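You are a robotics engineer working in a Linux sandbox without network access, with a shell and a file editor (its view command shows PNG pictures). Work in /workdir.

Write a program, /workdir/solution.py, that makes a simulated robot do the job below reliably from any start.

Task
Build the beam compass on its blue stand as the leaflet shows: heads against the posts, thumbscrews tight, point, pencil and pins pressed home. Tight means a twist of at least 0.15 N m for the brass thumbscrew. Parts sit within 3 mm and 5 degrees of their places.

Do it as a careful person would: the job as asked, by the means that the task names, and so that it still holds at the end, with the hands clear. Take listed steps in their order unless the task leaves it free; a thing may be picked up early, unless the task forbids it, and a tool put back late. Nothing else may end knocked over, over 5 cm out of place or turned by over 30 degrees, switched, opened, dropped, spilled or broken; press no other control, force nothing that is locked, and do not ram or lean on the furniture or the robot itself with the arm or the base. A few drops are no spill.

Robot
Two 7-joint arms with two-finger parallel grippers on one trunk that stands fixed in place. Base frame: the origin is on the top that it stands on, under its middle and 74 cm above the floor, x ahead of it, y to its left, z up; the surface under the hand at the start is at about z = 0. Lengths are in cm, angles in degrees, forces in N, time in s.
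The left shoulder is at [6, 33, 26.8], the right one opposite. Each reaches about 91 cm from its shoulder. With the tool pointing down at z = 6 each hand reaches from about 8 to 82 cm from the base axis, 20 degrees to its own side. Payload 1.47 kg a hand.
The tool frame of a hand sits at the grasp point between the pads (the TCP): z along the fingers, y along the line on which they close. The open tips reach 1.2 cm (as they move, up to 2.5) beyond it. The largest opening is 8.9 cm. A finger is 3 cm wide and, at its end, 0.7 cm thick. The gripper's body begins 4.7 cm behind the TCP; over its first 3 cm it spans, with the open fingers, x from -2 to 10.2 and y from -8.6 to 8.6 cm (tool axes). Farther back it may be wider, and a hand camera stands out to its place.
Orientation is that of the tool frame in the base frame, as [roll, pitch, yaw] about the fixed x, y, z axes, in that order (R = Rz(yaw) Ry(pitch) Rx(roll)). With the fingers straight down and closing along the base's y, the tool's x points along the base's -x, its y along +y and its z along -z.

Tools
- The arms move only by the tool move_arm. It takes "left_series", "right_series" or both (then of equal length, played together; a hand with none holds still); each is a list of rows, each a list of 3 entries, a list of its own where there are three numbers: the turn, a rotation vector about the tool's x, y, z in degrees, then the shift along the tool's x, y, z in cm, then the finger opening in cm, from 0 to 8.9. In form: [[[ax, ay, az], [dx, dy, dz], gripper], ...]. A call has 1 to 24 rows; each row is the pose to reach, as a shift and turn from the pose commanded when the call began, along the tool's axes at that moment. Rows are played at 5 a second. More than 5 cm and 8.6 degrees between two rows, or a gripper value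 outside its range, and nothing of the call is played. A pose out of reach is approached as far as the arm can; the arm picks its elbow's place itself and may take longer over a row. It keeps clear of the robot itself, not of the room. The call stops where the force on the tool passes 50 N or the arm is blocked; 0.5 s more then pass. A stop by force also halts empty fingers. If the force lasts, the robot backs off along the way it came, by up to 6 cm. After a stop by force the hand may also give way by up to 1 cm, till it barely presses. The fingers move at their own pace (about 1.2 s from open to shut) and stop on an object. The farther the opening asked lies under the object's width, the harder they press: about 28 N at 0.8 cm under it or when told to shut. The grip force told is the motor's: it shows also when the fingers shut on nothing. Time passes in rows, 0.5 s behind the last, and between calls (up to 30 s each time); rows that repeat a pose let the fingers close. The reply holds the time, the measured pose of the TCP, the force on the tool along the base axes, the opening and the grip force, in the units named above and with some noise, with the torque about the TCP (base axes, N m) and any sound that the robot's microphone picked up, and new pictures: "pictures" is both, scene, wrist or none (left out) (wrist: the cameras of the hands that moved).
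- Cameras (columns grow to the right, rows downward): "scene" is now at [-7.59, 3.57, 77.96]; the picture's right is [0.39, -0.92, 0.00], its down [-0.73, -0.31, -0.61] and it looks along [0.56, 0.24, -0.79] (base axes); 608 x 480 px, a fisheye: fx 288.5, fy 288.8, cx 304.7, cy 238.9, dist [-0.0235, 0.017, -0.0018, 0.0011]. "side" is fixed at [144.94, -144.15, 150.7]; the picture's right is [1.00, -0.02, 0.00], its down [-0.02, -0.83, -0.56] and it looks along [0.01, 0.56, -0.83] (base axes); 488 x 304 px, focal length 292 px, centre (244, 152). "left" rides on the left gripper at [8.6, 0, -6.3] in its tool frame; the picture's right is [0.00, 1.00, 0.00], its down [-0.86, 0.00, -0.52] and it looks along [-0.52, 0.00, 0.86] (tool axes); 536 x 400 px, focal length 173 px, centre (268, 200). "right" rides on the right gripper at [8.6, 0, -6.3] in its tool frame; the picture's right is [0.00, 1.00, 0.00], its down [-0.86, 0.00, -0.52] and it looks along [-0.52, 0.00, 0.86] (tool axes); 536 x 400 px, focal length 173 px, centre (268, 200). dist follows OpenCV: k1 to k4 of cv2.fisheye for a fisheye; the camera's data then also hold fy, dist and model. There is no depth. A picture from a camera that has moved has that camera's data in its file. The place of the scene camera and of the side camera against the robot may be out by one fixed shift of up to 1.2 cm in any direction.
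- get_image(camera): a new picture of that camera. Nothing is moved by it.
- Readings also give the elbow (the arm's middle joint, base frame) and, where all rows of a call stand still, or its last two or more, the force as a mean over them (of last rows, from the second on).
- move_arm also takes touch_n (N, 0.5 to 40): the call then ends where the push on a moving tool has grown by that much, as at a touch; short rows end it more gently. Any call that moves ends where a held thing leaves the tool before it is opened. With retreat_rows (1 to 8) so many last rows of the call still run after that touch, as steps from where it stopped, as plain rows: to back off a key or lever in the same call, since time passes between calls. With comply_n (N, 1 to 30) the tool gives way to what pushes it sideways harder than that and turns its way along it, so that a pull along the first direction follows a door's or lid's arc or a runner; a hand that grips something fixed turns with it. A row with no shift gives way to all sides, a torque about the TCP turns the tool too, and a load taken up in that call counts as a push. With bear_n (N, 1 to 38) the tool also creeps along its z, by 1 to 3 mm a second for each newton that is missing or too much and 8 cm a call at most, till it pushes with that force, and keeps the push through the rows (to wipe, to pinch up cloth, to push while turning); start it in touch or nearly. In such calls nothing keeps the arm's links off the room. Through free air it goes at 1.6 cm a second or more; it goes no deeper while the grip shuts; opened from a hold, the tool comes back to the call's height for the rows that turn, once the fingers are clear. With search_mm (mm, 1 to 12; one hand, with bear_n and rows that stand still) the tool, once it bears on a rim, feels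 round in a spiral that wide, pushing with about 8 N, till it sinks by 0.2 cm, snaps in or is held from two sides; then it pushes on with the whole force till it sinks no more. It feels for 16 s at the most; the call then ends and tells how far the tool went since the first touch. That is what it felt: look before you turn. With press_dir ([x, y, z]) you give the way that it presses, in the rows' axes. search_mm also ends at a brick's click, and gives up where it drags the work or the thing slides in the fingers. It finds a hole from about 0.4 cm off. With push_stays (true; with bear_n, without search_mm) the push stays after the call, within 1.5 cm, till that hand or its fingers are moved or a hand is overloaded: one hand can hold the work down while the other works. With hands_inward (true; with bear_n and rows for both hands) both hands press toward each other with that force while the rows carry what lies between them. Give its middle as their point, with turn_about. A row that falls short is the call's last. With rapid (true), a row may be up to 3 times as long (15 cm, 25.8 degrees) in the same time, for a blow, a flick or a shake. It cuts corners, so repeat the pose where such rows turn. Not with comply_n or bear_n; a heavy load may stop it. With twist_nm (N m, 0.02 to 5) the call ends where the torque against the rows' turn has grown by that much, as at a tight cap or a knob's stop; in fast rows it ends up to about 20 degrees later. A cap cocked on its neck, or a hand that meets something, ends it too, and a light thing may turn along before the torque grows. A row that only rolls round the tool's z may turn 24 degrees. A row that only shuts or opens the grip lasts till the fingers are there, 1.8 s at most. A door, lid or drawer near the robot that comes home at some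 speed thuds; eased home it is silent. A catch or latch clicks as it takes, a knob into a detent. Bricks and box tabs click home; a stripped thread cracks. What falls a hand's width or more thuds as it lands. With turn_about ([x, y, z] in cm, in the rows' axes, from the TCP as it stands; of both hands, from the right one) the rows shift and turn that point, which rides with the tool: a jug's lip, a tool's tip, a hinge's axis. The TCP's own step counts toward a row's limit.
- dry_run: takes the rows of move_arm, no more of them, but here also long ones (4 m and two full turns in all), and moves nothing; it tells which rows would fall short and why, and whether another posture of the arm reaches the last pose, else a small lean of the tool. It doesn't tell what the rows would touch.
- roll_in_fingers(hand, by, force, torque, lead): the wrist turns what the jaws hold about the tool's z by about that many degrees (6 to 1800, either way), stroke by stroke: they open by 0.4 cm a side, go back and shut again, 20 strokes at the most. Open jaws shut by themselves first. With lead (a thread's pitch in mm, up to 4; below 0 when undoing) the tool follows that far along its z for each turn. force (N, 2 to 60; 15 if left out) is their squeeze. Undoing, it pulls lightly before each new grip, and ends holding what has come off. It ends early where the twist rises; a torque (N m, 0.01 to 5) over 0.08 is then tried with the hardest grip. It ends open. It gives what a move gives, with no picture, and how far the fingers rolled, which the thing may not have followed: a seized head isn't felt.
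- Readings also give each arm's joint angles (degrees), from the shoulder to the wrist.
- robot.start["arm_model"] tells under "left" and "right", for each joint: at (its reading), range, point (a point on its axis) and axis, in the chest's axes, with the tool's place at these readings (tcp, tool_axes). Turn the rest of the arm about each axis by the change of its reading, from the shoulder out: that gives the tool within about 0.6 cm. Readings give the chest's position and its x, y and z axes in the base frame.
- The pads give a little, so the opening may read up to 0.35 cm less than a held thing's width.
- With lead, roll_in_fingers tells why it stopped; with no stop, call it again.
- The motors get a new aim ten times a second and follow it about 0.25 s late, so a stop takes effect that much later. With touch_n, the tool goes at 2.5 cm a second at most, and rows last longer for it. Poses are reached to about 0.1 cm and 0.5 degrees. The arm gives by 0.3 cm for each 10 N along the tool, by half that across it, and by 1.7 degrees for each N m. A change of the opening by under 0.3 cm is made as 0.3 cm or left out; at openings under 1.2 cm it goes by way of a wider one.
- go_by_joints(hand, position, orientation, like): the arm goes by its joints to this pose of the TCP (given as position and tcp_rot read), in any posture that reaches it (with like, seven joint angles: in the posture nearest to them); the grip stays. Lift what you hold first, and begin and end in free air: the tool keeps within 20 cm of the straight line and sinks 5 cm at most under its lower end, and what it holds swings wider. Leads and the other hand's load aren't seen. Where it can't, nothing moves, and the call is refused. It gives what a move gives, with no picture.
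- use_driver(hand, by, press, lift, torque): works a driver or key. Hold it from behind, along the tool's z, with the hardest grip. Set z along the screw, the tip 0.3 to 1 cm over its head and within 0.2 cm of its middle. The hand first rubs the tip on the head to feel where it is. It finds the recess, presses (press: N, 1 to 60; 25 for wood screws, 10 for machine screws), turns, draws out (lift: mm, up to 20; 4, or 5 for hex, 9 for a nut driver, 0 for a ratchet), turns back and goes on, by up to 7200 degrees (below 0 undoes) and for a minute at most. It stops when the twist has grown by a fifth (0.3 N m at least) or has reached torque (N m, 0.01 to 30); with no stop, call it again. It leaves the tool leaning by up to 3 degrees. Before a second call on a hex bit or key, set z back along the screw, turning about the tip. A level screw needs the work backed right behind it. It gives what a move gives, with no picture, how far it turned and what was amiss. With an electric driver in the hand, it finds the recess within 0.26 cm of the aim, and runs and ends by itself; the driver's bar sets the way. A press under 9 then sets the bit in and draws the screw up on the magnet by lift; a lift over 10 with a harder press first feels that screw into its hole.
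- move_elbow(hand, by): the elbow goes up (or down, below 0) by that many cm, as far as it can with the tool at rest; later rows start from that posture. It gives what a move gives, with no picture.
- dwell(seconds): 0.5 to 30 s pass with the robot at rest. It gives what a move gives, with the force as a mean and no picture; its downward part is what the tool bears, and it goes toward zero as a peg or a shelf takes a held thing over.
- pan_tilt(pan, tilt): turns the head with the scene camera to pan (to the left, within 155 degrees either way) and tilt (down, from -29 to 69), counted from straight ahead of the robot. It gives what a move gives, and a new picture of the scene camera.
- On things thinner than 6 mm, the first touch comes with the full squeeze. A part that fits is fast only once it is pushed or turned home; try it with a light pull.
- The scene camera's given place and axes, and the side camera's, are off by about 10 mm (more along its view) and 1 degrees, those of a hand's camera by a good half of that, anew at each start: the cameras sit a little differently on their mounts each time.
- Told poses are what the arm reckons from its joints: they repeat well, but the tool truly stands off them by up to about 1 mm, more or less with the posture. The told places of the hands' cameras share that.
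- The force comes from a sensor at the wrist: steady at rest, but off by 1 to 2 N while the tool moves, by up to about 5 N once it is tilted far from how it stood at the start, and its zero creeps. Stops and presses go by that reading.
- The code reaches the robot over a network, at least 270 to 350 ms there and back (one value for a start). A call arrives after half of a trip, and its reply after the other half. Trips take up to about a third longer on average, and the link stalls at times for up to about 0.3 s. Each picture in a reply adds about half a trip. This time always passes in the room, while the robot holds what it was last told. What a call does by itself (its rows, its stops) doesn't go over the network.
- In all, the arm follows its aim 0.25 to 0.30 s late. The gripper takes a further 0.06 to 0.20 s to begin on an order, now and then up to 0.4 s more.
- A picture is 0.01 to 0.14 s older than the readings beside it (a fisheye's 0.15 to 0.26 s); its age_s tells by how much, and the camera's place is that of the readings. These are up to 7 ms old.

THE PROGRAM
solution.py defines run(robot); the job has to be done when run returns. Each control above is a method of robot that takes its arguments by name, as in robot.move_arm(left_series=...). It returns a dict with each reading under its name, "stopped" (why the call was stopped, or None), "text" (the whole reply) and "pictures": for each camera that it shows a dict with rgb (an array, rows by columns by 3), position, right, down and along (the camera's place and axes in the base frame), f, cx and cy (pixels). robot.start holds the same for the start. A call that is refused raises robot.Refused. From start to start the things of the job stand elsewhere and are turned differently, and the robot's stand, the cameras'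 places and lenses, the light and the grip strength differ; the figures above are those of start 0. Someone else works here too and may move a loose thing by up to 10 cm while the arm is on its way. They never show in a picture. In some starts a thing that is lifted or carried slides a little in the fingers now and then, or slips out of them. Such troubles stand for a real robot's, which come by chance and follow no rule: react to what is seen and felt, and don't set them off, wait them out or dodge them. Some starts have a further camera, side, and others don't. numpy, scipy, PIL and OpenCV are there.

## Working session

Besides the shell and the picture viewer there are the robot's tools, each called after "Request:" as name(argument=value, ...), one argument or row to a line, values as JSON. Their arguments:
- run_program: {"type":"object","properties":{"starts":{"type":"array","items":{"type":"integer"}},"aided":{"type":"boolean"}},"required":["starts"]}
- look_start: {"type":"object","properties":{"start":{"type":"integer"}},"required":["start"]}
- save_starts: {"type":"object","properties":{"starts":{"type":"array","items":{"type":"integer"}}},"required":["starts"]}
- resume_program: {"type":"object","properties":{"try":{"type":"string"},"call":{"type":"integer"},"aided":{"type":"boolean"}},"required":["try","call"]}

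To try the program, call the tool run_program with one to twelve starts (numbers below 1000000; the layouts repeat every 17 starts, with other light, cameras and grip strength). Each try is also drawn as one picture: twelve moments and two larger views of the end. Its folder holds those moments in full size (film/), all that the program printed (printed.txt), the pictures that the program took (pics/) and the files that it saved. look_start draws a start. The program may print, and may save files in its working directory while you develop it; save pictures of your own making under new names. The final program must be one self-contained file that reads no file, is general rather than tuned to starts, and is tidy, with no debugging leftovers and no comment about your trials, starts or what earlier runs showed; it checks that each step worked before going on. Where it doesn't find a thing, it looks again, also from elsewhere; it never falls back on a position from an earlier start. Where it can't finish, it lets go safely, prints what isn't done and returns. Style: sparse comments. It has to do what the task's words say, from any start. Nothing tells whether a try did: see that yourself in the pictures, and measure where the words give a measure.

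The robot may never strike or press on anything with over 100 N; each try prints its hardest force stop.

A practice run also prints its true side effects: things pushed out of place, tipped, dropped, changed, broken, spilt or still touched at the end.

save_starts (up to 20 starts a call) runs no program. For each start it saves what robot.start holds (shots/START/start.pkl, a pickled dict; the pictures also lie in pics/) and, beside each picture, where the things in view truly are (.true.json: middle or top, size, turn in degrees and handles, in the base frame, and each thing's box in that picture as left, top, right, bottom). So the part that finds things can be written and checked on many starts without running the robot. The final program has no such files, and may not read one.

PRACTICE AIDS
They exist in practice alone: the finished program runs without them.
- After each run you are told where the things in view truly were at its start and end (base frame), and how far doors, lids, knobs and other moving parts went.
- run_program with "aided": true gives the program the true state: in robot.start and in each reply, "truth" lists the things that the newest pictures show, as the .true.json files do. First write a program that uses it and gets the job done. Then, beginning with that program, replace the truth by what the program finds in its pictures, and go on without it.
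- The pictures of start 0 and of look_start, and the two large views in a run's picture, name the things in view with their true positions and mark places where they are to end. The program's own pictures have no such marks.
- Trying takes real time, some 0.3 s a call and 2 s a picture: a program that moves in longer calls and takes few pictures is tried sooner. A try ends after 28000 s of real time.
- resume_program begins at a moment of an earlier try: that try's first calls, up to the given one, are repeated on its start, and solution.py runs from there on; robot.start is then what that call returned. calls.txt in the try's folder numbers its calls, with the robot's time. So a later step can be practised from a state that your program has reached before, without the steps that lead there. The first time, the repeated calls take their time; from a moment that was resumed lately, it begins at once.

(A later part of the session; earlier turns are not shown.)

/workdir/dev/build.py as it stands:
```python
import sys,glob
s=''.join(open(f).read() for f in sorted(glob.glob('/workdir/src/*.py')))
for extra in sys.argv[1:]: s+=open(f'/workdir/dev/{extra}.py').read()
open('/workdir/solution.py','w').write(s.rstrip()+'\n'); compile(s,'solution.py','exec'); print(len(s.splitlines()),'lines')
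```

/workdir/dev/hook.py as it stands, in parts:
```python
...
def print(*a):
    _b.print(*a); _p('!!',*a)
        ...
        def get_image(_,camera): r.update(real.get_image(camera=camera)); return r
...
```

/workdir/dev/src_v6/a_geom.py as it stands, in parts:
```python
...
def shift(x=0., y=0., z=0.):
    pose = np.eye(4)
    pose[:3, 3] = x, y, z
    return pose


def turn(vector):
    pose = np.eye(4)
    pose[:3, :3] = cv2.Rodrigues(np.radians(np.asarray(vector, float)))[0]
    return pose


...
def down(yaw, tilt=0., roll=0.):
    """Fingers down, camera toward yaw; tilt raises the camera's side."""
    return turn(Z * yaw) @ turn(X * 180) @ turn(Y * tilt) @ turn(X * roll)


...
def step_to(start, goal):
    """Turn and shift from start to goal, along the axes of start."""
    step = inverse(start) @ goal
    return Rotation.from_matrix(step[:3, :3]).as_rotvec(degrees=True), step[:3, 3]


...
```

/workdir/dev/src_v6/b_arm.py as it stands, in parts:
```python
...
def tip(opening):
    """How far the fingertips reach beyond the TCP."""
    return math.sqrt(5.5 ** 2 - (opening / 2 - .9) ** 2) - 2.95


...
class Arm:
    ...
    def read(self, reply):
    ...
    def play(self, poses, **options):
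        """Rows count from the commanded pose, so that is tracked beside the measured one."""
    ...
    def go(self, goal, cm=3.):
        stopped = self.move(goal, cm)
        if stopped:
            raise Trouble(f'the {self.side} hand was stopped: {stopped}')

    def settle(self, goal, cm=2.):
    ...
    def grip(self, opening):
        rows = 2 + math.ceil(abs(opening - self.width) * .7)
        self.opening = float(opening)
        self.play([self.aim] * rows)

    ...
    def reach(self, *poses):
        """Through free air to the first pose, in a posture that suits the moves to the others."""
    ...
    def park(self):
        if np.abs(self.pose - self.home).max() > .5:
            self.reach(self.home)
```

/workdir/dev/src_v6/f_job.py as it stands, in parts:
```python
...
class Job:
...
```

Request:
run_program(
  starts=[1003,1004,1005,1006,1007,1008,1009,1010,1011,1012,1013,1014],
)

```text
start 1003: the program ran to its end; ended at 1461 s after 656 calls; force stops 0; side effects: none; picture: runs/060_start1003/film.png
truly, at the start (base frame, cm): compass beam middle [53.7, 2.5, 1.8], turned 69.0 degrees; dark sliding head middle [32.8, -14.5, 2.7], turned 43.0 degrees; red sliding head middle [30.1, 21.2, 2.7], turned 16.0 degrees; brass thumbscrew middle [33.1, -23.3, 1.7], turned -160.0 degrees; steel centre point middle [48.5, -17.9, 4.9], turned 90.0 degrees; black stop pin middle [48.1, -29.3, 1.5], turned 120.0 degrees; brass thumbscrew middle [38.5, 36.0, 3.0], turned 90.0 degrees; blue pencil stub middle [48.6, 28.0, 4.9], turned 90.0 degrees; black stop pin middle [43.8, 33.2, 1.5], turned 105.0 degrees; compass stand middle [39.5, 5.0, 4.6], turned 90.0 degrees; compass board middle [44.5, 5.0, 2.2], turned 90.0 degrees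; compass leaflet middle [15.7, 2.4, 13.3], turned 89.0 degrees
truly, at the end (base frame, cm): compass beam middle [39.0, 4.9, 7.6], turned -90.0 degrees; dark sliding head middle [40.1, -5.6, 7.7], turned 88.0 degrees; red sliding head middle [40.3, 15.3, 7.7], turned 89.0 degrees; brass thumbscrew middle [39.0, -5.6, 10.6], turned 166.0 degrees; steel centre point middle [41.7, -5.7, 7.3], turned 153.0 degrees; black stop pin middle [38.9, -9.9, 8.8], turned -76.0 degrees; brass thumbscrew middle [39.1, 15.4, 10.6], turned -73.0 degrees; blue pencil stub middle [41.8, 15.3, 7.3], turned 27.0 degrees; black stop pin middle [39.1, 19.7, 8.8], turned 103.0 degrees; compass stand middle [39.5, 4.9, 4.6], turned 90.0 degrees; compass board middle [44.5, 5.0, 2.2], turned 90.0 degrees
The compass is built.

start 1004: the program ran to its end; ended at 1605 s after 727 calls; force stops 0; side effects: none; picture: runs/060_start1004/film.png
truly, at the start (base frame, cm): compass beam middle [51.8, 9.2, 1.8], turned -91.0 degrees; dark sliding head middle [34.0, -15.3, 2.7], turned -121.0 degrees; red sliding head middle [37.1, 28.4, 2.7], turned 96.0 degrees; brass thumbscrew middle [37.1, -31.1, 1.7], turned 146.0 degrees; steel centre point middle [48.5, -17.9, 4.9], turned 90.0 degrees; black stop pin middle [45.6, -23.3, 1.5], turned -165.0 degrees; brass thumbscrew middle [37.8, 44.0, 1.7], turned 168.0 degrees; blue pencil stub middle [48.6, 28.0, 4.9], turned 90.0 degrees; black stop pin middle [44.2, 43.7, 1.5], turned -150.0 degrees; compass stand middle [39.5, 5.0, 4.6], turned 90.0 degrees
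truly, at the end (base frame, cm): compass beam middle [39.1, 4.9, 7.6], turned 90.0 degrees; dark sliding head middle [40.3, -5.6, 7.7], turned 89.0 degrees; red sliding head middle [40.3, 15.4, 7.7], turned 89.0 degrees; brass thumbscrew middle [39.2, -5.6, 10.6], turned 168.0 degrees; steel centre point middle [41.9, -5.6, 7.3], turned 138.0 degrees; black stop pin middle [39.1, -9.9, 8.7], turned -107.0 degrees; brass thumbscrew middle [39.2, 15.4, 10.6], turned -124.0 degrees; blue pencil stub middle [41.9, 15.4, 7.3], turned 27.0 degrees; black stop pin middle [39.1, 19.7, 8.7], turned 77.0 degrees; compass stand middle [39.6, 4.9, 4.6], turned 90.0 degrees; compass board middle [44.5, 5.0, 2.2], turned 90.0 degrees
the dark head: the right hand was stopped: stopped in row 4 (right hand): the held thing left the tool; the commanded pose is now the measured one
The compass is built.

start 1005: the program ran to its end; ended at 1437 s after 654 calls; force stops 0; side effects: none; picture: runs/060_start1005/film.png
truly, at the start (base frame, cm): compass beam middle [54.0, 5.0, 2.7], turned 90.0 degrees; dark sliding head middle [31.6, -18.9, 2.7], turned 110.0 degrees; red sliding head middle [30.9, 30.6, 2.7], turned 92.0 degrees; brass thumbscrew middle [33.7, -33.5, 1.7], turned 166.0 degrees; steel centre point middle [48.5, -17.9, 4.9], turned 90.0 degrees; black stop pin middle [41.4, -32.3, 1.5], turned -144.0 degrees; brass thumbscrew middle [37.3, 41.5, 1.7], turned 75.0 degrees; blue pencil stub middle [48.6, 28.0, 4.9], turned 90.0 degrees; black stop pin middle [47.6, 42.3, 1.5], turned -175.0 degrees; compass stand middle [39.5, 5.0, 4.6], turned 90.0 degrees; compass board middle [44.5, 5.0, 2.2], turned 90.0 degrees; compass leaflet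 middle [17.0, -1.1, 13.3], turned 91.0 degrees
truly, at the end (base frame, cm): compass beam middle [39.0, 4.9, 7.6], turned -90.0 degrees; dark sliding head middle [40.3, -5.6, 7.7], turned 89.0 degrees; red sliding head middle [40.3, 15.4, 7.7], turned 89.0 degrees; brass thumbscrew middle [39.1, -5.6, 10.6], turned 166.0 degrees; steel centre point middle [41.8, -5.7, 7.3], turned 155.0 degrees; black stop pin middle [39.0, -9.9, 8.7], turned -75.0 degrees; brass thumbscrew middle [39.1, 15.4, 10.6], turned -98.0 degrees; blue pencil stub middle [41.8, 15.4, 7.3], turned 11.0 degrees; black stop pin middle [39.1, 19.7, 8.7], turned 77.0 degrees; compass stand middle [39.5, 4.9, 4.6], turned 90.0 degrees; compass board middle [44.5, 5.0, 2.2], turned 90.0 degrees
The compass is built.

start 1006: the program ran to its end; ended at 1606 s after 714 calls; force stops 0; side effects: none; picture: runs/060_start1006/film.png
truly, at the start (base frame, cm): compass beam middle [52.3, 2.1, 2.4], turned -105.0 degrees; dark sliding head middle [33.3, -29.4, 2.7], turned -159.0 degrees; red sliding head middle [31.1, 26.9, 2.7], turned -14.0 degrees; brass thumbscrew middle [37.4, -37.7, 1.7], turned -13.0 degrees; steel centre point middle [48.5, -23.0, 4.9], turned 90.0 degrees; black stop pin middle [42.6, -37.2, 1.5], turned 170.0 degrees; brass thumbscrew middle [37.8, 35.2, 1.7], turned 116.0 degrees; blue pencil stub middle [48.6, 23.0, 4.9], turned 90.0 degrees; black stop pin middle [48.5, 34.7, 1.5], turned 127.0 degrees; compass stand middle [39.5, 0.0, 4.6], turned 90.0 degrees; compass board middle [44.5, 0.0, 2.2], turned 90.0 degrees; compass leaflet middle [16.4, -1.1, 13.3], turned 91.0 degrees
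truly, at the end (base frame, cm): compass beam middle [39.2, 0.0, 7.6], turned 90.0 degrees; dark sliding head middle [40.4, -10.6, 7.7], turned 89.0 degrees; red sliding head middle [40.5, 10.4, 7.7], turned 89.0 degrees; brass thumbscrew middle [39.2, -10.6, 10.6], turned -162.0 degrees; steel centre point middle [41.9, -10.6, 7.3], turned 173.0 degrees; black stop pin middle [39.1, -14.8, 8.8], turned -104.0 degrees; brass thumbscrew middle [39.3, 10.5, 10.6], turned -102.0 degrees; blue pencil stub middle [42.0, 10.4, 7.3], turned 39.0 degrees; black stop pin middle [39.3, 14.8, 8.7], turned 73.0 degrees
the dark head: the right hand was stopped: stopped in row 4 (right hand): the held thing left the tool; the commanded pose is now the measured one
the left thumbscrew: the left hand was stopped: stopped in row 4 (left hand): the held thing left the tool; the commanded pose is now the measured one
The compass is built.

start 1007: the program ran to its end; ended at 1476 s after 666 calls; force stops 0; side effects: none; picture: runs/060_start1007/film.png
truly, at the start (base frame, cm): compass beam middle [51.9, 0.2, 2.3], turned 82.0 degrees; dark sliding head middle [39.4, -16.2, 2.7], turned -160.0 degrees; red sliding head middle [32.4, 28.2, 2.7], turned -159.0 degrees; brass thumbscrew middle [35.4, -30.5, 1.7], turned -57.0 degrees; steel centre point middle [48.5, -18.0, 4.9], turned 90.0 degrees; black stop pin middle [44.8, -34.5, 1.5], turned -98.0 degrees; brass thumbscrew middle [36.0, 37.3, 1.7], turned -164.0 degrees; blue pencil stub middle [48.6, 28.0, 4.9], turned 90.0 degrees; black stop pin middle [44.4, 42.6, 1.5], turned -120.0 degrees; compass stand middle [39.5, 5.0, 4.6], turned 90.0 degrees; compass board middle [44.5, 5.0, 2.2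], turned 90.0 degrees; compass leaflet middle [16.6, 0.3, 13.3], turned 90.0 degrees
truly, at the end (base frame, cm): compass beam middle [39.2, 4.9, 7.6], turned -90.0 degrees; dark sliding head middle [40.4, -5.6, 7.7], turned 88.0 degrees; red sliding head middle [40.5, 15.4, 7.7], turned 88.0 degrees; brass thumbscrew middle [39.2, -5.6, 10.6], turned -164.0 degrees; steel centre point middle [41.9, -5.6, 7.3], turned 149.0 degrees; black stop pin middle [39.1, -9.9, 8.7], turned -71.0 degrees; brass thumbscrew middle [39.3, 15.4, 10.6], turned -92.0 degrees; blue pencil stub middle [42.0, 15.4, 7.3], turned 27.0 degrees; black stop pin middle [39.3, 19.7, 8.7], turned 104.0 degrees; compass stand middle [39.7, 4.9, 4.6], turned 90.0 degrees; compass board middle [44.5, 5.0, 2.2], turned 90.0 degrees
The compass is built.

start 1008: the program ran to its end; ended at 1642 s after 711 calls; force stops 0; side effects: none; picture: runs/060_start1008/film.png
truly, at the start (base frame, cm): compass beam middle [54.0, 5.0, 2.7], turned 90.0 degrees; dark sliding head middle [32.1, -17.0, 2.7], turned 9.0 degrees; red sliding head middle [36.1, 25.8, 2.7], turned 19.0 degrees; brass thumbscrew middle [37.9, -22.7, 1.7], turned -36.0 degrees; steel centre point middle [48.5, -18.0, 4.9], turned 90.0 degrees; black stop pin middle [42.9, -27.1, 1.5], turned 123.0 degrees; brass thumbscrew middle [38.5, 36.0, 3.0], turned 90.0 degrees; blue pencil stub middle [48.6, 28.0, 4.9], turned 90.0 degrees; black stop pin middle [44.9, 39.9, 1.5], turned -111.0 degrees; compass stand middle [39.5, 5.0, 4.6], turned 90.0 degrees; compass board middle [44.5, 5.0, 2.2], turned 90.0 degrees; compass leaflet middle [16.7, 0.4, 13.3], turned 89.0 degrees
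truly, at the end (base frame, cm): compass beam middle [39.0, 5.1, 7.6], turned -90.0 degrees; dark sliding head middle [40.3, -5.4, 7.7], turned 89.0 degrees; red sliding head middle [40.3, 15.6, 7.7], turned 89.0 degrees; brass thumbscrew middle [39.1, -5.4, 10.6], turned 110.0 degrees; steel centre point middle [41.8, -5.5, 7.3], turned 154.0 degrees; black stop pin middle [39.0, -9.7, 8.7], turned -46.0 degrees; brass thumbscrew middle [39.2, 15.6, 10.6], turned -69.0 degrees; blue pencil stub middle [41.9, 15.5, 7.3], turned 27.0 degrees; black stop pin middle [39.1, 19.9, 8.7], turned 103.0 degrees; compass stand middle [39.5, 5.1, 4.6], turned 90.0 degrees; compass board middle [44.5, 5.0, 2.2], turned 90.0 degrees
The compass is built.

start 1009: the program ran to its end; ended at 1650 s after 767 calls; force stops 0; side effects: none; picture: runs/060_start1009/film.png
truly, at the start (base frame, cm): compass beam middle [54.2, -2.0, 2.7], turned -82.0 degrees; dark sliding head middle [33.8, -24.9, 2.7], turned -59.0 degrees; red sliding head middle [39.5, 20.3, 2.7], turned -163.0 degrees; brass thumbscrew middle [37.8, -33.1, 1.7], turned 176.0 degrees; steel centre point middle [48.5, -22.9, 4.9], turned 90.0 degrees; black stop pin middle [42.9, -40.6, 1.5], turned -76.0 degrees; brass thumbscrew middle [37.4, 37.4, 1.7], turned 175.0 degrees; blue pencil stub middle [48.6, 23.0, 4.9], turned 90.0 degrees; compass leaflet middle [16.5, 2.8, 13.3], turned 91.0 degrees; compass stand middle [39.5, 0.0, 4.6], turned 90.0 degrees; compass board middle [44.5, 0.0, 2.2], turned 90.0 degrees
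truly, at the end (base frame, cm): compass beam middle [39.0, -0.1, 7.6], turned -90.0 degrees; dark sliding head middle [40.3, -10.6, 7.7], turned 89.0 degrees; red sliding head middle [40.3, 10.4, 7.7], turned 89.0 degrees; brass thumbscrew middle [39.1, -10.6, 10.6], turned -163.0 degrees; steel centre point middle [41.8, -10.7, 7.3], turned -168.0 degrees; black stop pin middle [39.1, -14.9, 8.7], turned -75.0 degrees; brass thumbscrew middle [39.1, 10.4, 10.6], turned -126.0 degrees; blue pencil stub middle [41.8, 10.3, 7.3], turned 29.0 degrees; black stop pin middle [39.1, 14.7, 8.7], turned 79.0 degrees
the dark head: it has slid in the fingers
the red head: it has slipped out of the fingers
the red head: the red head is not on the beam
the left pin: the fingers did not close on it
The compass is built.

start 1010: the program ran to its end; ended at 1640 s after 718 calls; force stops 0; side effects: none; picture: runs/060_start1010/film.png
truly, at the start (base frame, cm): compass beam middle [51.7, 0.4, 2.4], turned 69.0 degrees; dark sliding head middle [28.7, -25.3, 2.7], turned 112.0 degrees; red sliding head middle [37.5, 20.1, 2.7], turned -81.0 degrees; brass thumbscrew middle [39.3, -38.0, 1.7], turned -145.0 degrees; steel centre point middle [48.5, -23.0, 4.9], turned 90.0 degrees; black stop pin middle [41.8, -29.2, 1.5], turned 123.0 degrees; brass thumbscrew middle [37.2, 28.5, 1.7], turned 130.0 degrees; blue pencil stub middle [48.6, 23.0, 4.9], turned 90.0 degrees; black stop pin middle [47.2, 29.7, 1.5], turned -94.0 degrees; compass stand middle [39.5, 0.0, 4.6], turned 90.0 degrees; compass leaflet middle [16.2, 1.0, 13.3], turned 88.0 degrees; compass board middle [44.5, 0.0, 2.2], turned 90.0 degrees
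truly, at the end (base frame, cm): compass beam middle [39.0, 0.0, 7.6], turned -90.0 degrees; dark sliding head middle [40.2, -10.5, 7.7], turned 89.0 degrees; red sliding head middle [40.2, 10.5, 7.7], turned 89.0 degrees; brass thumbscrew middle [39.0, -10.5, 10.6], turned -164.0 degrees; steel centre point middle [41.7, -10.5, 7.3], turned 135.0 degrees; black stop pin middle [39.0, -14.8, 8.7], turned -102.0 degrees; brass thumbscrew middle [39.1, 10.5, 10.6], turned -124.0 degrees; blue pencil stub middle [41.8, 10.4, 7.3], turned 33.0 degrees; black stop pin middle [39.0, 14.8, 8.7], turned 45.0 degrees
The compass is built.

start 1011: the program ran to its end; ended at 1477 s after 676 calls; force stops 0; side effects: none; picture: runs/060_start1011/film.png
truly, at the start (base frame, cm): compass beam middle [54.0, 0.0, 2.7], turned 90.0 degrees; dark sliding head middle [33.0, -25.2, 2.7], turned -93.0 degrees; red sliding head middle [38.0, 22.1, 2.7], turned -148.0 degrees; brass thumbscrew middle [41.2, -32.1, 1.7], turned 18.0 degrees; steel centre point middle [48.5, -23.0, 4.9], turned 90.0 degrees; black stop pin middle [43.2, -39.4, 1.5], turned -96.0 degrees; brass thumbscrew middle [40.0, 39.5, 1.7], turned -140.0 degrees; blue pencil stub middle [48.6, 23.0, 4.9], turned 90.0 degrees; black stop pin middle [46.3, 38.3, 1.5], turned 132.0 degrees; compass stand middle [39.5, 0.0, 4.6], turned 90.0 degrees; compass leaflet middle [16.1, -2.3, 13.3], turned 91.0 degrees; compass board middle [44.5, 0.0, 2.2], turned 90.0 degrees
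truly, at the end (base frame, cm): compass beam middle [39.1, 0.1, 7.6], turned -90.0 degrees; dark sliding head middle [40.3, -10.5, 7.7], turned 89.0 degrees; red sliding head middle [40.4, 10.6, 7.7], turned 89.0 degrees; brass thumbscrew middle [39.2, -10.4, 10.6], turned -163.0 degrees; steel centre point middle [41.9, -10.5, 7.3], turned 150.0 degrees; black stop pin middle [39.1, -14.7, 8.8], turned -73.0 degrees; brass thumbscrew middle [39.2, 10.6, 10.6], turned -139.0 degrees; blue pencil stub middle [41.9, 10.6, 7.3], turned 32.0 degrees; black stop pin middle [39.2, 14.9, 8.7], turned 42.0 degrees
The compass is built.

start 1012: the program ran to its end; ended at 1475 s after 653 calls; force stops 0; side effects: none; picture: runs/060_start1012/film.png
truly, at the start (base frame, cm): compass beam middle [53.4, 1.4, 2.5], turned 101.0 degrees; dark sliding head middle [40.1, -20.0, 2.7], turned -66.0 degrees; red sliding head middle [45.0, 24.5, 2.7], turned 180.0 degrees; brass thumbscrew middle [38.4, -30.2, 1.7], turned -3.0 degrees; steel centre point middle [48.5, -17.9, 4.9], turned 90.0 degrees; black stop pin middle [47.1, -34.2, 1.5], turned -103.0 degrees; brass thumbscrew middle [44.9, 35.0, 1.7], turned 60.0 degrees; blue pencil stub middle [48.6, 28.0, 4.9], turned 90.0 degrees; black stop pin middle [47.4, 39.8, 1.5], turned 111.0 degrees; compass stand middle [39.5, 5.0, 4.6], turned 90.0 degrees; compass board middle [44.5, 5.0, 2.2], turned 90.0 degrees
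truly, at the end (base frame, cm): compass beam middle [39.0, 4.9, 7.6], turned 90.0 degrees; dark sliding head middle [40.3, -5.6, 7.7], turned 89.0 degrees; red sliding head middle [40.3, 15.4, 7.7], turned 89.0 degrees; brass thumbscrew middle [39.1, -5.5, 10.6], turned 139.0 degrees; steel centre point middle [41.8, -5.6, 7.3], turned 148.0 degrees; black stop pin middle [39.1, -9.9, 8.7], turned -72.0 degrees; brass thumbscrew middle [39.1, 15.4, 10.6], turned -135.0 degrees; blue pencil stub middle [41.8, 15.4, 7.3], turned 25.0 degrees; black stop pin middle [39.1, 19.7, 8.7], turned 74.0 degrees; compass stand middle [39.5, 5.0, 4.6], turned 90.0 degrees; compass board middle [44.5, 5.0, 2.2], turned 90.0 degrees
The compass is built.

start 1013: the program ran to its end; ended at 1591 s after 750 calls; force stops 0; side effects: none; picture: runs/060_start1013/film.png
truly, at the start (base frame, cm): compass beam middle [54.0, 5.0, 2.7], turned 90.0 degrees; dark sliding head middle [37.8, -18.7, 2.7], turned -174.0 degrees; red sliding head middle [38.5, 26.7, 2.7], turned 58.0 degrees; brass thumbscrew middle [34.7, -35.2, 1.7], turned -126.0 degrees; steel centre point middle [48.5, -17.9, 4.9], turned 90.0 degrees; black stop pin middle [42.3, -31.9, 1.5], turned 111.0 degrees; brass thumbscrew middle [44.5, 45.9, 1.7], turned 136.0 degrees; blue pencil stub middle [48.6, 28.0, 4.9], turned 90.0 degrees; black stop pin middle [47.7, 40.7, 1.5], turned 165.0 degrees; compass stand middle [39.5, 5.0, 4.6], turned 90.0 degrees; compass board middle [44.5, 5.0, 2.2], turned 90.0 degrees; compass leaflet middle [16.8, 2.8, 13.3], turned 91.0 degrees
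truly, at the end (base frame, cm): compass beam middle [39.0, 4.9, 7.6], turned 90.0 degrees; dark sliding head middle [40.2, -5.7, 7.7], turned 89.0 degrees; red sliding head middle [40.3, 15.3, 7.7], turned 89.0 degrees; brass thumbscrew middle [39.0, -5.6, 10.6], turned 168.0 degrees; steel centre point middle [41.7, -5.7, 7.3], turned 155.0 degrees; black stop pin middle [38.9, -9.9, 8.7], turned -75.0 degrees; brass thumbscrew middle [39.1, 15.3, 10.6], turned -137.0 degrees; blue pencil stub middle [41.8, 15.3, 7.3], turned 36.0 degrees; black stop pin middle [39.1, 19.6, 8.7], turned 104.0 degrees; compass stand middle [39.5, 4.9, 4.6], turned 90.0 degrees; compass board middle [44.5, 5.0, 2.2], turned 90.0 degrees
the red head: the left hand was stopped: stopped in row 5 (left hand): the held thing left the tool; the commanded pose is now the measured one
the red head: it has slid in the fingers
the left pin: the fingers did not close on it
The compass is built.

start 1014: the program ran to its end; ended at 1688 s after 760 calls; force stops 0; side effects: none; picture: runs/060_start1014/film.png
truly, at the start (base frame, cm): compass beam middle [54.0, -5.0, 2.7], turned 90.0 degrees; dark sliding head middle [31.6, -27.5, 2.7], turned -79.0 degrees; red sliding head middle [43.6, 19.3, 2.7], turned 24.0 degrees; brass thumbscrew middle [35.8, -32.7, 1.7], turned 146.0 degrees; steel centre point middle [48.5, -28.0, 4.9], turned 90.0 degrees; black stop pin middle [46.6, -41.5, 1.5], turned 176.0 degrees; brass thumbscrew middle [42.5, 37.0, 1.3], turned 81.0 degrees; blue pencil stub middle [48.6, 18.0, 4.9], turned 90.0 degrees; black stop pin middle [45.2, 29.1, 1.5], turned -139.0 degrees; compass stand middle [39.5, -5.0, 4.6], turned 90.0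 degrees; compass leaflet middle [16.5, -5.3, 13.3], turned 92.0 degrees; compass board middle [44.5, -5.0, 2.2], turned 90.0 degrees
truly, at the end (base frame, cm): compass beam middle [39.1, -5.2, 7.6], turned 90.0 degrees; dark sliding head middle [40.3, -15.7, 7.7], turned 89.0 degrees; red sliding head middle [40.3, 5.3, 7.7], turned 89.0 degrees; brass thumbscrew middle [39.2, -15.6, 10.6], turned -125.0 degrees; steel centre point middle [41.9, -15.7, 7.3], turned 165.0 degrees; black stop pin middle [39.1, -20.0, 8.7], turned -102.0 degrees; brass thumbscrew middle [39.2, 5.3, 10.6], turned -64.0 degrees; blue pencil stub middle [41.9, 5.3, 7.3], turned 35.0 degrees; black stop pin middle [39.1, 9.6, 8.8], turned 47.0 degrees; compass stand middle [39.6, -5.1, 4.6], turned 90.0 degrees; compass board middle [44.5, -5.0, 2.2], turned 90.0 degrees; compass leaflet middle [16.5, -5.3, 13.3], turned 92.0 degrees
the dark head: it no longer lies where it was seen
the red head: the left hand was stopped: stopped in row 2 (left hand): the held thing left the tool; the commanded pose is now the measured one
the right thumbscrew: the right hand was stopped: stopped in row 4 (right hand): the held thing left the tool; the commanded pose is now the measured one
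the right thumbscrew: the right hand was stopped: stopped in row 4 (right hand): the held thing left the tool; the commanded pose is now the measured one
The compass is built.
```

View /workdir/runs/060_start1009/film.png

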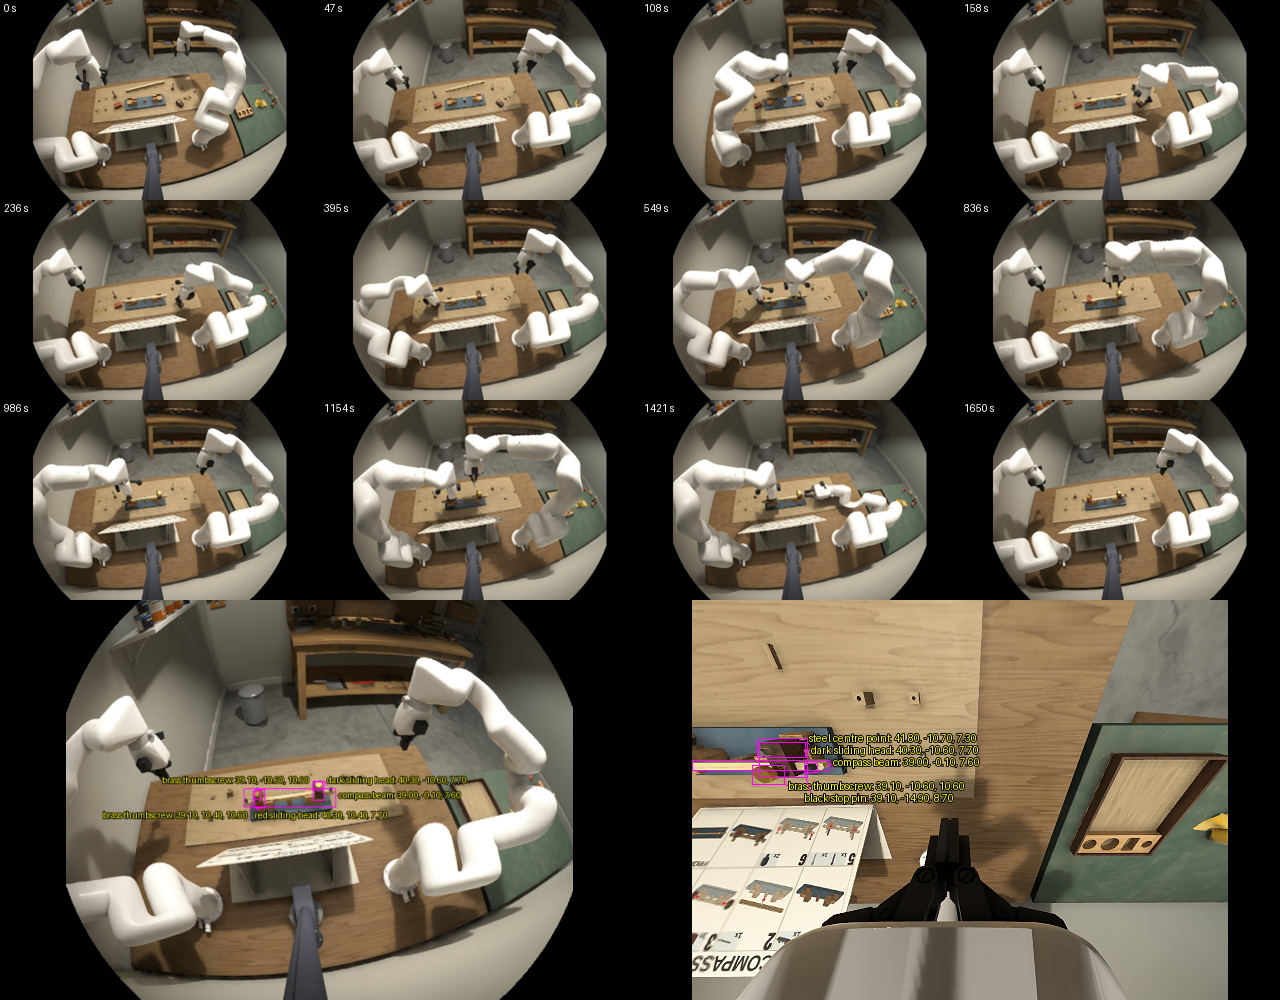

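```bash
cd /workdir && ls runs/060_start1014 runs/060_start1014/film | head -40; cat runs/060_start1014/printed.txt; grep -c . runs/060_start1014/calls.txt; grep -n "left the tool" runs/060_start*/calls.txt | cut -c1-260
```

```text
runs/060_start1014:
calls.txt
film
film.png
pics
printed.txt
solution.py

runs/060_start1014/film:
00_0s.png
01_61s.png
02_107s.png
03_178s.png
04_255s.png
05_396s.png
06_550s.png
07_806s.png
08_950s.png
09_1177s.png
10_1376s.png
11_1688s.png
the dark head: it no longer lies where it was seen
the red head: the left hand was stopped: stopped in row 2 (left hand): the held thing left the tool; the commanded pose is now the measured one
the right thumbscrew: the right hand was stopped: stopped in row 4 (right hand): the held thing left the tool; the commanded pose is now the measured one
the right thumbscrew: the right hand was stopped: stopped in row 4 (right hand): the held thing left the tool; the commanded pose is now the measured one
The compass is built.
759
```

```bash
cd /workdir && sed -n 1,6p runs/060_start1014/calls.txt | cut -c1-300; echo; grep -h -o "stopped.*" runs/060_start*/calls.txt | cut -c1-120 | sed 's/[0-9.]\+/N/g' | sort | uniq -c | sort -rn | head -20
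```

```text
1 4.5 s go_by_joints
2 8.6 s go_by_joints
3 10.5 s go_by_joints
4 10.8 s get_image
5 13.8 s go_by_joints
6 14.2 s get_image
```

```bash
cd /workdir && cat dev/tt.sh; for r in 054_start13 054_start30 054_start37 054_start18 054_start21 054_start22 054_start23 054_start24 054_start26 054_start27 054_start17; do echo "== $r"; grep -h "twist_nm" runs/$r/trace.txt | grep -i "torque\|twist ag\|stopped" | sed 's/.*M \(\[[^]]*\]\).*spin \([-0-9]*\).*/M \1 spin \2/' ; grep '^!!' runs/$r/trace.txt | cut -c1-200; done
```

```text
#!/bin/bash
# tt.sh run_start 'step regex' [cols]
awk "/^== step/{p=0} /^== step $2/{p=1} p" runs/$1/trace.txt | sed -e "s/'touch_n'/t/; s/'comply_n'/c/; s/'bear_n'/b/; s/array//g; s/  */ /g" | grep -v "^ shot\|grasp {\|confirm\|touch {\|holding\|compass stand" | cut -c1-${3:-150}
== 054_start13
M [-0.06, -0.09, -0.05] spin 65
M [-0.05, -0.1, -0.05] spin 54
!! The compass is built.
== 054_start30
M [-0.01, -0.08, -0.05] spin 58
M [-0.04, 0.0, -0.06] spin 56
!! The compass is built.
== 054_start37
M [-0.04, 0.1, -0.06] spin 60
M [-0.12, -0.03, 0.0] spin 42
!! the beam: the left hand was stopped: stopped in row 4 (left hand): the held thing left the tool; the commanded pose is now the measured one
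!! The compass is built.
== 054_start18
M [-0.04, 0.11, -0.03] spin 59
M [-0.05, -0.12, -0.04] spin 51
!! the beam: the fingers did not close on it
!! The compass is built.
== 054_start21
M [-0.06, -0.02, -0.04] spin 70
M [0.09, -0.08, -0.03] spin 46
!! The compass is built.
== 054_start22
M [-0.01, 0.18, -0.05] spin 63
M [0.06, 0.13, -0.03] spin 63
!! The compass is built.
== 054_start23
M [0.04, -0.01, -0.04] spin 61
M [-0.16, 0.12, -0.03] spin 64
!! The compass is built.
== 054_start24
M [-0.03, -0.01, -0.04] spin 58
M [-0.12, 0.16, -0.02] spin 51
!! the red head: the left hand was stopped: stopped in row 4 (left hand): the held thing left the tool; the commanded pose is now the measured one
!! the left thumbscrew: the left arm was stopped: stopped (left hand): the held thing left the tool; the commanded pose is now the measured one
!! The compass is built.
== 054_start26
M [0.03, -0.03, -0.04] spin 72
M [0.02, 0.07, -0.04] spin 48
!! The compass is built.
== 054_start27
M [0.01, 0.02, -0.01] spin 62
M [0.12, -0.04, -0.04] spin 55
!! The compass is built.
== 054_start17
M [-0.09, -0.14, -0.01] spin 70
M [0.04, -0.01, -0.03] spin 65
!! the beam: it is not to be seen
!! The compass is built.
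```

```bash
cd /workdir && ls -lt dev | head -70; grep -l "twist\|torque" dev/*.py
```

```text
total 892
drwxr-xr-x 2 agent agent   4096 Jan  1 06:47 src_v6
-rw-r--r-- 1 agent agent    738 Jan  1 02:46 t_b4.py
-rw-r--r-- 1 agent agent    807 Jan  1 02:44 t_b3.py
-rw-r--r-- 1 agent agent    606 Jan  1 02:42 t_wall.py
-rw-r--r-- 1 agent agent    317 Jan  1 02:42 t_c1.py
-rw-r--r-- 1 agent agent    507 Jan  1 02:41 t_b2.py
-rw-r--r-- 1 agent agent   1261 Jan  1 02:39 t_cal.py
-rw-r--r-- 1 agent agent    679 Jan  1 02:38 t_b1.py
-rw-r--r-- 1 agent agent   1612 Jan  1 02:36 t_park4.py
-rw-r--r-- 1 agent agent   1482 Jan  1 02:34 t_park3.py
-rw-r--r-- 1 agent agent    790 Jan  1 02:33 t_park2.py
-rw-r--r-- 1 agent agent    513 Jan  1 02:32 t_park.py
-rw-r--r-- 1 agent agent   6063 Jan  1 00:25 hook.py
-rw-r--r-- 1 agent agent    491 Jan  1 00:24 t_35.py
-rw-r--r-- 1 agent agent    633 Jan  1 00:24 t_q.py
-rw-r--r-- 1 agent agent    476 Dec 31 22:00 ex_pins.py
-rw-r--r-- 1 agent agent   1394 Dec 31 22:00 sab.py
-rw-r--r-- 1 agent agent   1611 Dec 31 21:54 t_drop.py
-rw-r--r-- 1 agent agent    813 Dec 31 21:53 t_13.py
-rw-r--r-- 1 agent agent    367 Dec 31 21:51 t_v.py
-rw-r--r-- 1 agent agent    861 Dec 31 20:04 t_up2.py
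-rw-r--r-- 1 agent agent   1349 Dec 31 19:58 t_s.py
-rw-r--r-- 1 agent agent    463 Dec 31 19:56 t_a.py
-rw-r--r-- 1 agent agent   1624 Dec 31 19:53 t_st2.py
-rw-r--r-- 1 agent agent   1374 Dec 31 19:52 t_ref2.py
-rw-r--r-- 1 agent agent    933 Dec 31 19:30 ex_ref.py
-rw-r--r-- 1 agent agent   1629 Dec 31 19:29 t_ref.py
-rw-r--r-- 1 agent agent    174 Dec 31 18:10 t_nf.py
-rw-r--r-- 1 agent agent    830 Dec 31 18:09 t_err.py
-rw-r--r-- 1 agent agent    574 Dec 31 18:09 t_g.py
-rw-r--r-- 1 agent agent    914 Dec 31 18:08 t_mv.py
-rwxr-xr-x 1 agent agent    282 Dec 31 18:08 tt.sh
-rw-r--r-- 1 agent agent   1201 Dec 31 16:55 ex_roll.py
-rw-r--r-- 1 agent agent    816 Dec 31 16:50 t_up.py
-rw-r--r-- 1 agent agent    671 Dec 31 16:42 t_ro.py
-rw-r--r-- 1 agent agent   2254 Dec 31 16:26 t_plan2.py
-rw-r--r-- 1 agent agent    548 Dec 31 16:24 t_ask.py
-rw-r--r-- 1 agent agent   1121 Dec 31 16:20 fake.py
-rw-r--r-- 1 agent agent    457 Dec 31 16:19 t_r1.py
-rw-r--r-- 1 agent agent    773 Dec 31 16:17 t_sh.py
-rw-r--r-- 1 agent agent    504 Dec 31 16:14 t_w2.py
-rw-r--r-- 1 agent agent   1279 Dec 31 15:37 t_arm.py
-rw-r--r-- 1 agent agent    840 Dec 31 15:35 ex_arm.py
-rw-r--r-- 1 agent agent   1020 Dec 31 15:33 ex_wall.py
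-rw-r--r-- 1 agent agent   3678 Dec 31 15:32 lab.py
-rwxr-xr-x 1 agent agent    211 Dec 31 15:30 tr.sh
-rw-r--r-- 1 agent agent   1326 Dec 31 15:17 ex_map.py
-rw-r--r-- 1 agent agent   1268 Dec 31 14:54 ex_jam.py
-rw-r--r-- 1 agent agent    110 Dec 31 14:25 mk_jam.py
-rw-r--r-- 1 agent agent   2757 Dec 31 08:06 cal29.pkl
-rw-r--r-- 1 agent agent    974 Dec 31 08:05 t_cal2.py
-rw-r--r-- 1 agent agent    590 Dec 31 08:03 t_plan3.py
-rw-r--r-- 1 agent agent    285 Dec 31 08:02 build.py
-rw-r--r-- 1 agent agent   1193 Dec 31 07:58 t_stand.py
-rw-r--r-- 1 agent agent   1119 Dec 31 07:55 t_loc.py
-rw-r--r-- 1 agent agent    641 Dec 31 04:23 t_fp.py
-rw-r--r-- 1 agent agent    749 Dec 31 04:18 t_str.py
-rw-r--r-- 1 agent agent 518282 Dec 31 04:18 colours.pkl
-rw-r--r-- 1 agent agent   3073 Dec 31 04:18 t_col.py
-rw-r--r-- 1 agent agent   1795 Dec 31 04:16 t_dims4.py
-rw-r--r-- 1 agent agent   2197 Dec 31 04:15 t_dims3.py
-rw-r--r-- 1 agent agent   1522 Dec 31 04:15 t_dims.py
-rw-r--r-- 1 agent agent   1291 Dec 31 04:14 t_dims2.py
-rw-r--r-- 1 agent agent   2637 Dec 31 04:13 dims.py
-rw-r--r-- 1 agent agent   1207 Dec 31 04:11 chroma.py
-rw-r--r-- 1 agent agent    383 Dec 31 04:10 dump.py
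-rw-r--r-- 1 agent agent   1098 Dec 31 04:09 wall.py
-rw-r--r-- 1 agent agent   1514 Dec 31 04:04 c1.py
-rw-r--r-- 1 agent agent   2095 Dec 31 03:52 x13.py
dev/hook.py
dev/x7.py
dev/x8.py
```

```bash
cd /workdir && cat > dev/ex_tight.py <<'E'

def run(robot):
    job = Job(robot); w = job.world
    w.board = shift(39, 5); w.stand = shift(39, 4.9); w.leaflet = w.board @ shift(-12.6, -2.6, .9) @ turn(Y * -30)
    for side, xy in (('right', (39.0, -5.6)), ('left', (39.1, 15.4))):
        h = job.hands[side]; h.opening = h.width
        top = shift(*xy, 12.68 + tip(0)) @ down(0)
        h.reach(shift(z=6) @ top, top, top @ turn(Z * 30), top @ turn(Z * -30))
        h.grip(3.8); h.settle(top @ shift(z=1.05)); h.play([h.aim] * 4)
        zero = h.reply[side + '_moment'][2]
        h.grip(0); base = h.aim
        def yaw():
            t = [t for t in robot.get_image(camera=side).get('truth', []) if 'thumbscrew' in t['name'] and abs(t['centre'][1] - xy[1]) < 2]
            return [(k, v) for k, v in t[0].items() if k in ('yaw', 'turn', 'turned', 'centre')] if t else None
        print(side, 'width', h.width, 'zero', zero, yaw())
        for a in (1, 2, 3, 4, 5, 6, 8, 10, 12, 14, 17, 20):
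            h.play([base @ turn(Z * a)] * 4)
            m = h.reply[side + '_moment'][2] - zero
            print(side, a, 'hand %.1f' % step_to(base, h.pose)[0][2], 'twist %.3f' % m, yaw())
            if abs(m) > .3: break
        h.grip(3.8); h.go(shift(z=7) @ h.aim); h.park()
E
python3 dev/build.py ex_tight; python3 -c "
import json,glob
f=sorted(glob.glob('shots/*/pics/*.true.json')+glob.glob('shots/*/*.true.json'))[0]; print(f); print(open(f).read()[:700])"; tail -3 runs/060_start1003/calls.txt
```

```text
1589 lines
shots/0/pics/000_left.true.json
{"time_s": 0.0, "things": [{"name": "compass beam", "centre": [53.7, 2.5, 1.8], "size": [32.4, 1.2, 1.8], "yaw": 69.0, "tilt": 0, "foot_top_z": [0.9, 2.7], "box": [0, 142, 151, 197]}, {"name": "dark sliding head", "centre": [32.8, -14.5, 2.7], "size": [3.0, 5.3, 3.6], "yaw": 43.0, "tilt": 0, "foot_top_z": [0.9, 4.5]}, {"name": "red sliding head", "centre": [30.1, 21.2, 2.7], "size": [3.0, 5.3, 3.6], "yaw": 16.0, "tilt": 0, "foot_top_z": [0.9, 4.5], "box": [64, 0, 127, 23]}, {"name": "brass thumbscrew", "centre": [33.1, -23.3, 1.7], "size": [2.4, 2.4, 4.2], "yaw": -160.0, "tilt": 74, "foot_top_z": [-0.3, 3.7]}, {"name": "steel centre point", "centre": [48.5, -17.9, 4.9], "size": [1.2, 1.2, 8.
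650 1454.9 s move_arm
651 1457.9 s go_by_joints
652 1461.0 s go_by_joints
```

Request:
resume_program(
  try="060_start1003",
  call=652,
  aided=true,
)

```text
start 1003: the program ran to its end; ended at 1547 s after 68 calls; force stops 0; side effects: none; picture: runs/061_start1003/film.png
truly, at the start (base frame, cm): compass beam middle [53.7, 2.5, 1.8], turned 69.0 degrees; dark sliding head middle [32.8, -14.5, 2.7], turned 43.0 degrees; red sliding head middle [30.1, 21.2, 2.7], turned 16.0 degrees; brass thumbscrew middle [33.1, -23.3, 1.7], turned -160.0 degrees; steel centre point middle [48.5, -17.9, 4.9], turned 90.0 degrees; black stop pin middle [48.1, -29.3, 1.5], turned 120.0 degrees; brass thumbscrew middle [38.5, 36.0, 3.0], turned 90.0 degrees; blue pencil stub middle [48.6, 28.0, 4.9], turned 90.0 degrees; black stop pin middle [43.8, 33.2, 1.5], turned 105.0 degrees; compass stand middle [39.5, 5.0, 4.6], turned 90.0 degrees; compass board middle [44.5, 5.0, 2.2], turned 90.0 degrees; compass leaflet middle [15.7, 2.4, 13.3], turned 89.0 degrees
truly, at the end (base frame, cm): compass beam middle [39.0, 4.9, 7.6], turned -91.0 degrees; dark sliding head middle [40.2, -5.6, 7.7], turned 88.0 degrees; red sliding head middle [40.4, 15.3, 7.7], turned 89.0 degrees; brass thumbscrew middle [39.0, -5.6, 10.6], turned 146.0 degrees; steel centre point middle [41.7, -5.7, 7.3], turned 165.0 degrees; black stop pin middle [38.9, -9.9, 9.2], turned -73.0 degrees; brass thumbscrew middle [39.3, 15.4, 10.6], turned -78.0 degrees; blue pencil stub middle [42.0, 15.3, 7.3], turned 25.0 degrees; black stop pin middle [53.4, 31.0, 1.5], turned -81.0 degrees; compass stand middle [39.5, 4.9, 4.6], turned 89.0 degrees; compass board middle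 [44.5, 5.0, 2.2], turned 90.0 degrees
right width 2.32 zero -0.03 [('centre', [39.0, -5.6, 10.6]), ('yaw', 165.0)]
right 1 hand 0.8 twist 0.140 [('centre', [39.0, -5.6, 10.6]), ('yaw', 164.0)]
right 2 hand 1.6 twist 0.150 [('centre', [39.0, -5.6, 10.6]), ('yaw', 163.0)]
right 3 hand 2.9 twist 0.130 [('centre', [39.0, -5.6, 10.6]), ('yaw', 162.0)]
right 4 hand 4.1 twist 0.150 [('centre', [39.0, -5.6, 10.6]), ('yaw', 161.0)]
right 5 hand 4.8 twist 0.160 [('centre', [39.0, -5.6, 10.6]), ('yaw', 160.0)]
right 6 hand 5.9 twist 0.160 [('centre', [39.0, -5.6, 10.6]), ('yaw', 159.0)]
right 8 hand 8.1 twist 0.140 [('centre', [39.0, -5.6, 10.6]), ('yaw', 157.0)]
right 10 hand 9.8 twist 0.160 [('centre', [39.0, -5.6, 10.6]), ('yaw', 156.0)]
right 12 hand 12.0 twist 0.150 [('centre', [39.0, -5.6, 10.6]), ('yaw', 154.0)]
right 14 hand 13.7 twist 0.160 [('centre', [39.0, -5.6, 10.6]), ('yaw', 152.0)]
right 17 hand 17.1 twist 0.190 [('centre', [39.0, -5.6, 10.6]), ('yaw', 149.0)]
right 20 hand 20.0 twist 0.180 [('centre', [39.0, -5.6, 10.6]), ('yaw', 146.0)]
left width 2.4 zero 0.0 [('centre', [39.2, 15.4, 10.6]), ('yaw', -59.0)]
left 1 hand 0.8 twist 0.120 [('centre', [39.2, 15.4, 10.6]), ('yaw', -60.0)]
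left 2 hand 1.9 twist 0.120 [('centre', [39.2, 15.4, 10.6]), ('yaw', -61.0)]
left 3 hand 2.8 twist 0.110 [('centre', [39.2, 15.4, 10.6]), ('yaw', -62.0)]
left 4 hand 3.8 twist 0.110 [('centre', [39.3, 15.4, 10.6]), ('yaw', -63.0)]
left 5 hand 5.0 twist 0.130 [('centre', [39.3, 15.4, 10.6]), ('yaw', -64.0)]
left 6 hand 5.8 twist 0.110 [('centre', [39.3, 15.4, 10.6]), ('yaw', -65.0)]
left 8 hand 8.1 twist 0.120 [('centre', [39.3, 15.4, 10.6]), ('yaw', -67.0)]
left 10 hand 10.0 twist 0.120 [('centre', [39.3, 15.4, 10.6]), ('yaw', -69.0)]
left 12 hand 11.9 twist 0.130 [('centre', [39.3, 15.4, 10.6]), ('yaw', -71.0)]
left 14 hand 13.8 twist 0.140 [('centre', [39.3, 15.4, 10.6]), ('yaw', -73.0)]
left 17 hand 17.1 twist 0.130 [('centre', [39.3, 15.4, 10.6]), ('yaw', -76.0)]
left 20 hand 19.9 twist 0.150 [('centre', [39.3, 15.4, 10.6]), ('yaw', -78.0)]
```

```bash
cd /workdir && python3 dev/build.py && cat dev/x7.py | head -60; echo ------; cat dev/x8.py | head -60; ls runs | head -40; grep -l -i "twist\|torque" runs/*/printed.txt | head -20
```

```text
1568 lines
def run(robot):
    w,L,R=setup(robot,5,-1.1); S=w.S
    w.b+=[block(S,(-.6,-16.2,6.7),(.6,16.2,8.5)),block(S,(-1.4,9,5.9),(3.9,12,9.5)),block(S,(-1.4,-12,5.9),(3.9,-9,9.5))]
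    w.b+=[block(S@shift(0,-10.5),(-1.2,-1.2,9),(1.2,1.2,13.1))]
    R.opening=4; L.opening=7.5
    a=R; s=-1
    g=S@shift(0,10.5*s,11.9-.3+2.54)@down(0)
    a.reach(shift(z=6)@g,g,g@turn(Z*90),g@turn(Z*-90)); snap(robot,a,'above',['screw']); a.settle(g); show('at',a); snap(robot,a,'around')
    for k in range(4):
        a.read(robot.roll_in_fingers(hand=a.side,by=720,force=15,torque=.2,lead=.8)); show('roll',a); print(a.reply['text']); print({k:v for k,v in a.reply.items() if k not in('text','truth','pictures') and not k.startswith(('left','right','chest'))})
        snap(robot,a,'rolled',['screw','stand','dark'])
------
def run(robot):
    w,L,R=setup(robot,5,-1.1); S=w.S
    a=R; a.opening=3.5
    for tq in (.15,.2,.25,.3,.4,.5):
        a.read(robot.roll_in_fingers(hand=a.side,by=120,force=15,torque=tq,lead=1.)); show('roll %s'%tq,a)
        snap(robot,a,'rolled',['screw','stand','dark'])
002_start1
003_start2
004_start2
005_start2
006_start2
007_start2
008_start2
009_start2
010_start2
011_start2
012_start2
013_start2
014_start2
015_start2
016_start2
017_start19
018_start19
019_start19
020_start19
021_start19
022_start19
023_start19
024_start19
025_start19
026_start19
027_start19
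028_start19
029_start0
029_start11
029_start12
029_start3
029_start7
029_start9
030_start0
030_start2
030_start5
031_start0
031_start2
031_start5
032_start0
runs/020_start19/printed.txt
runs/021_start19/printed.txt
runs/061_start1003/printed.txt
```

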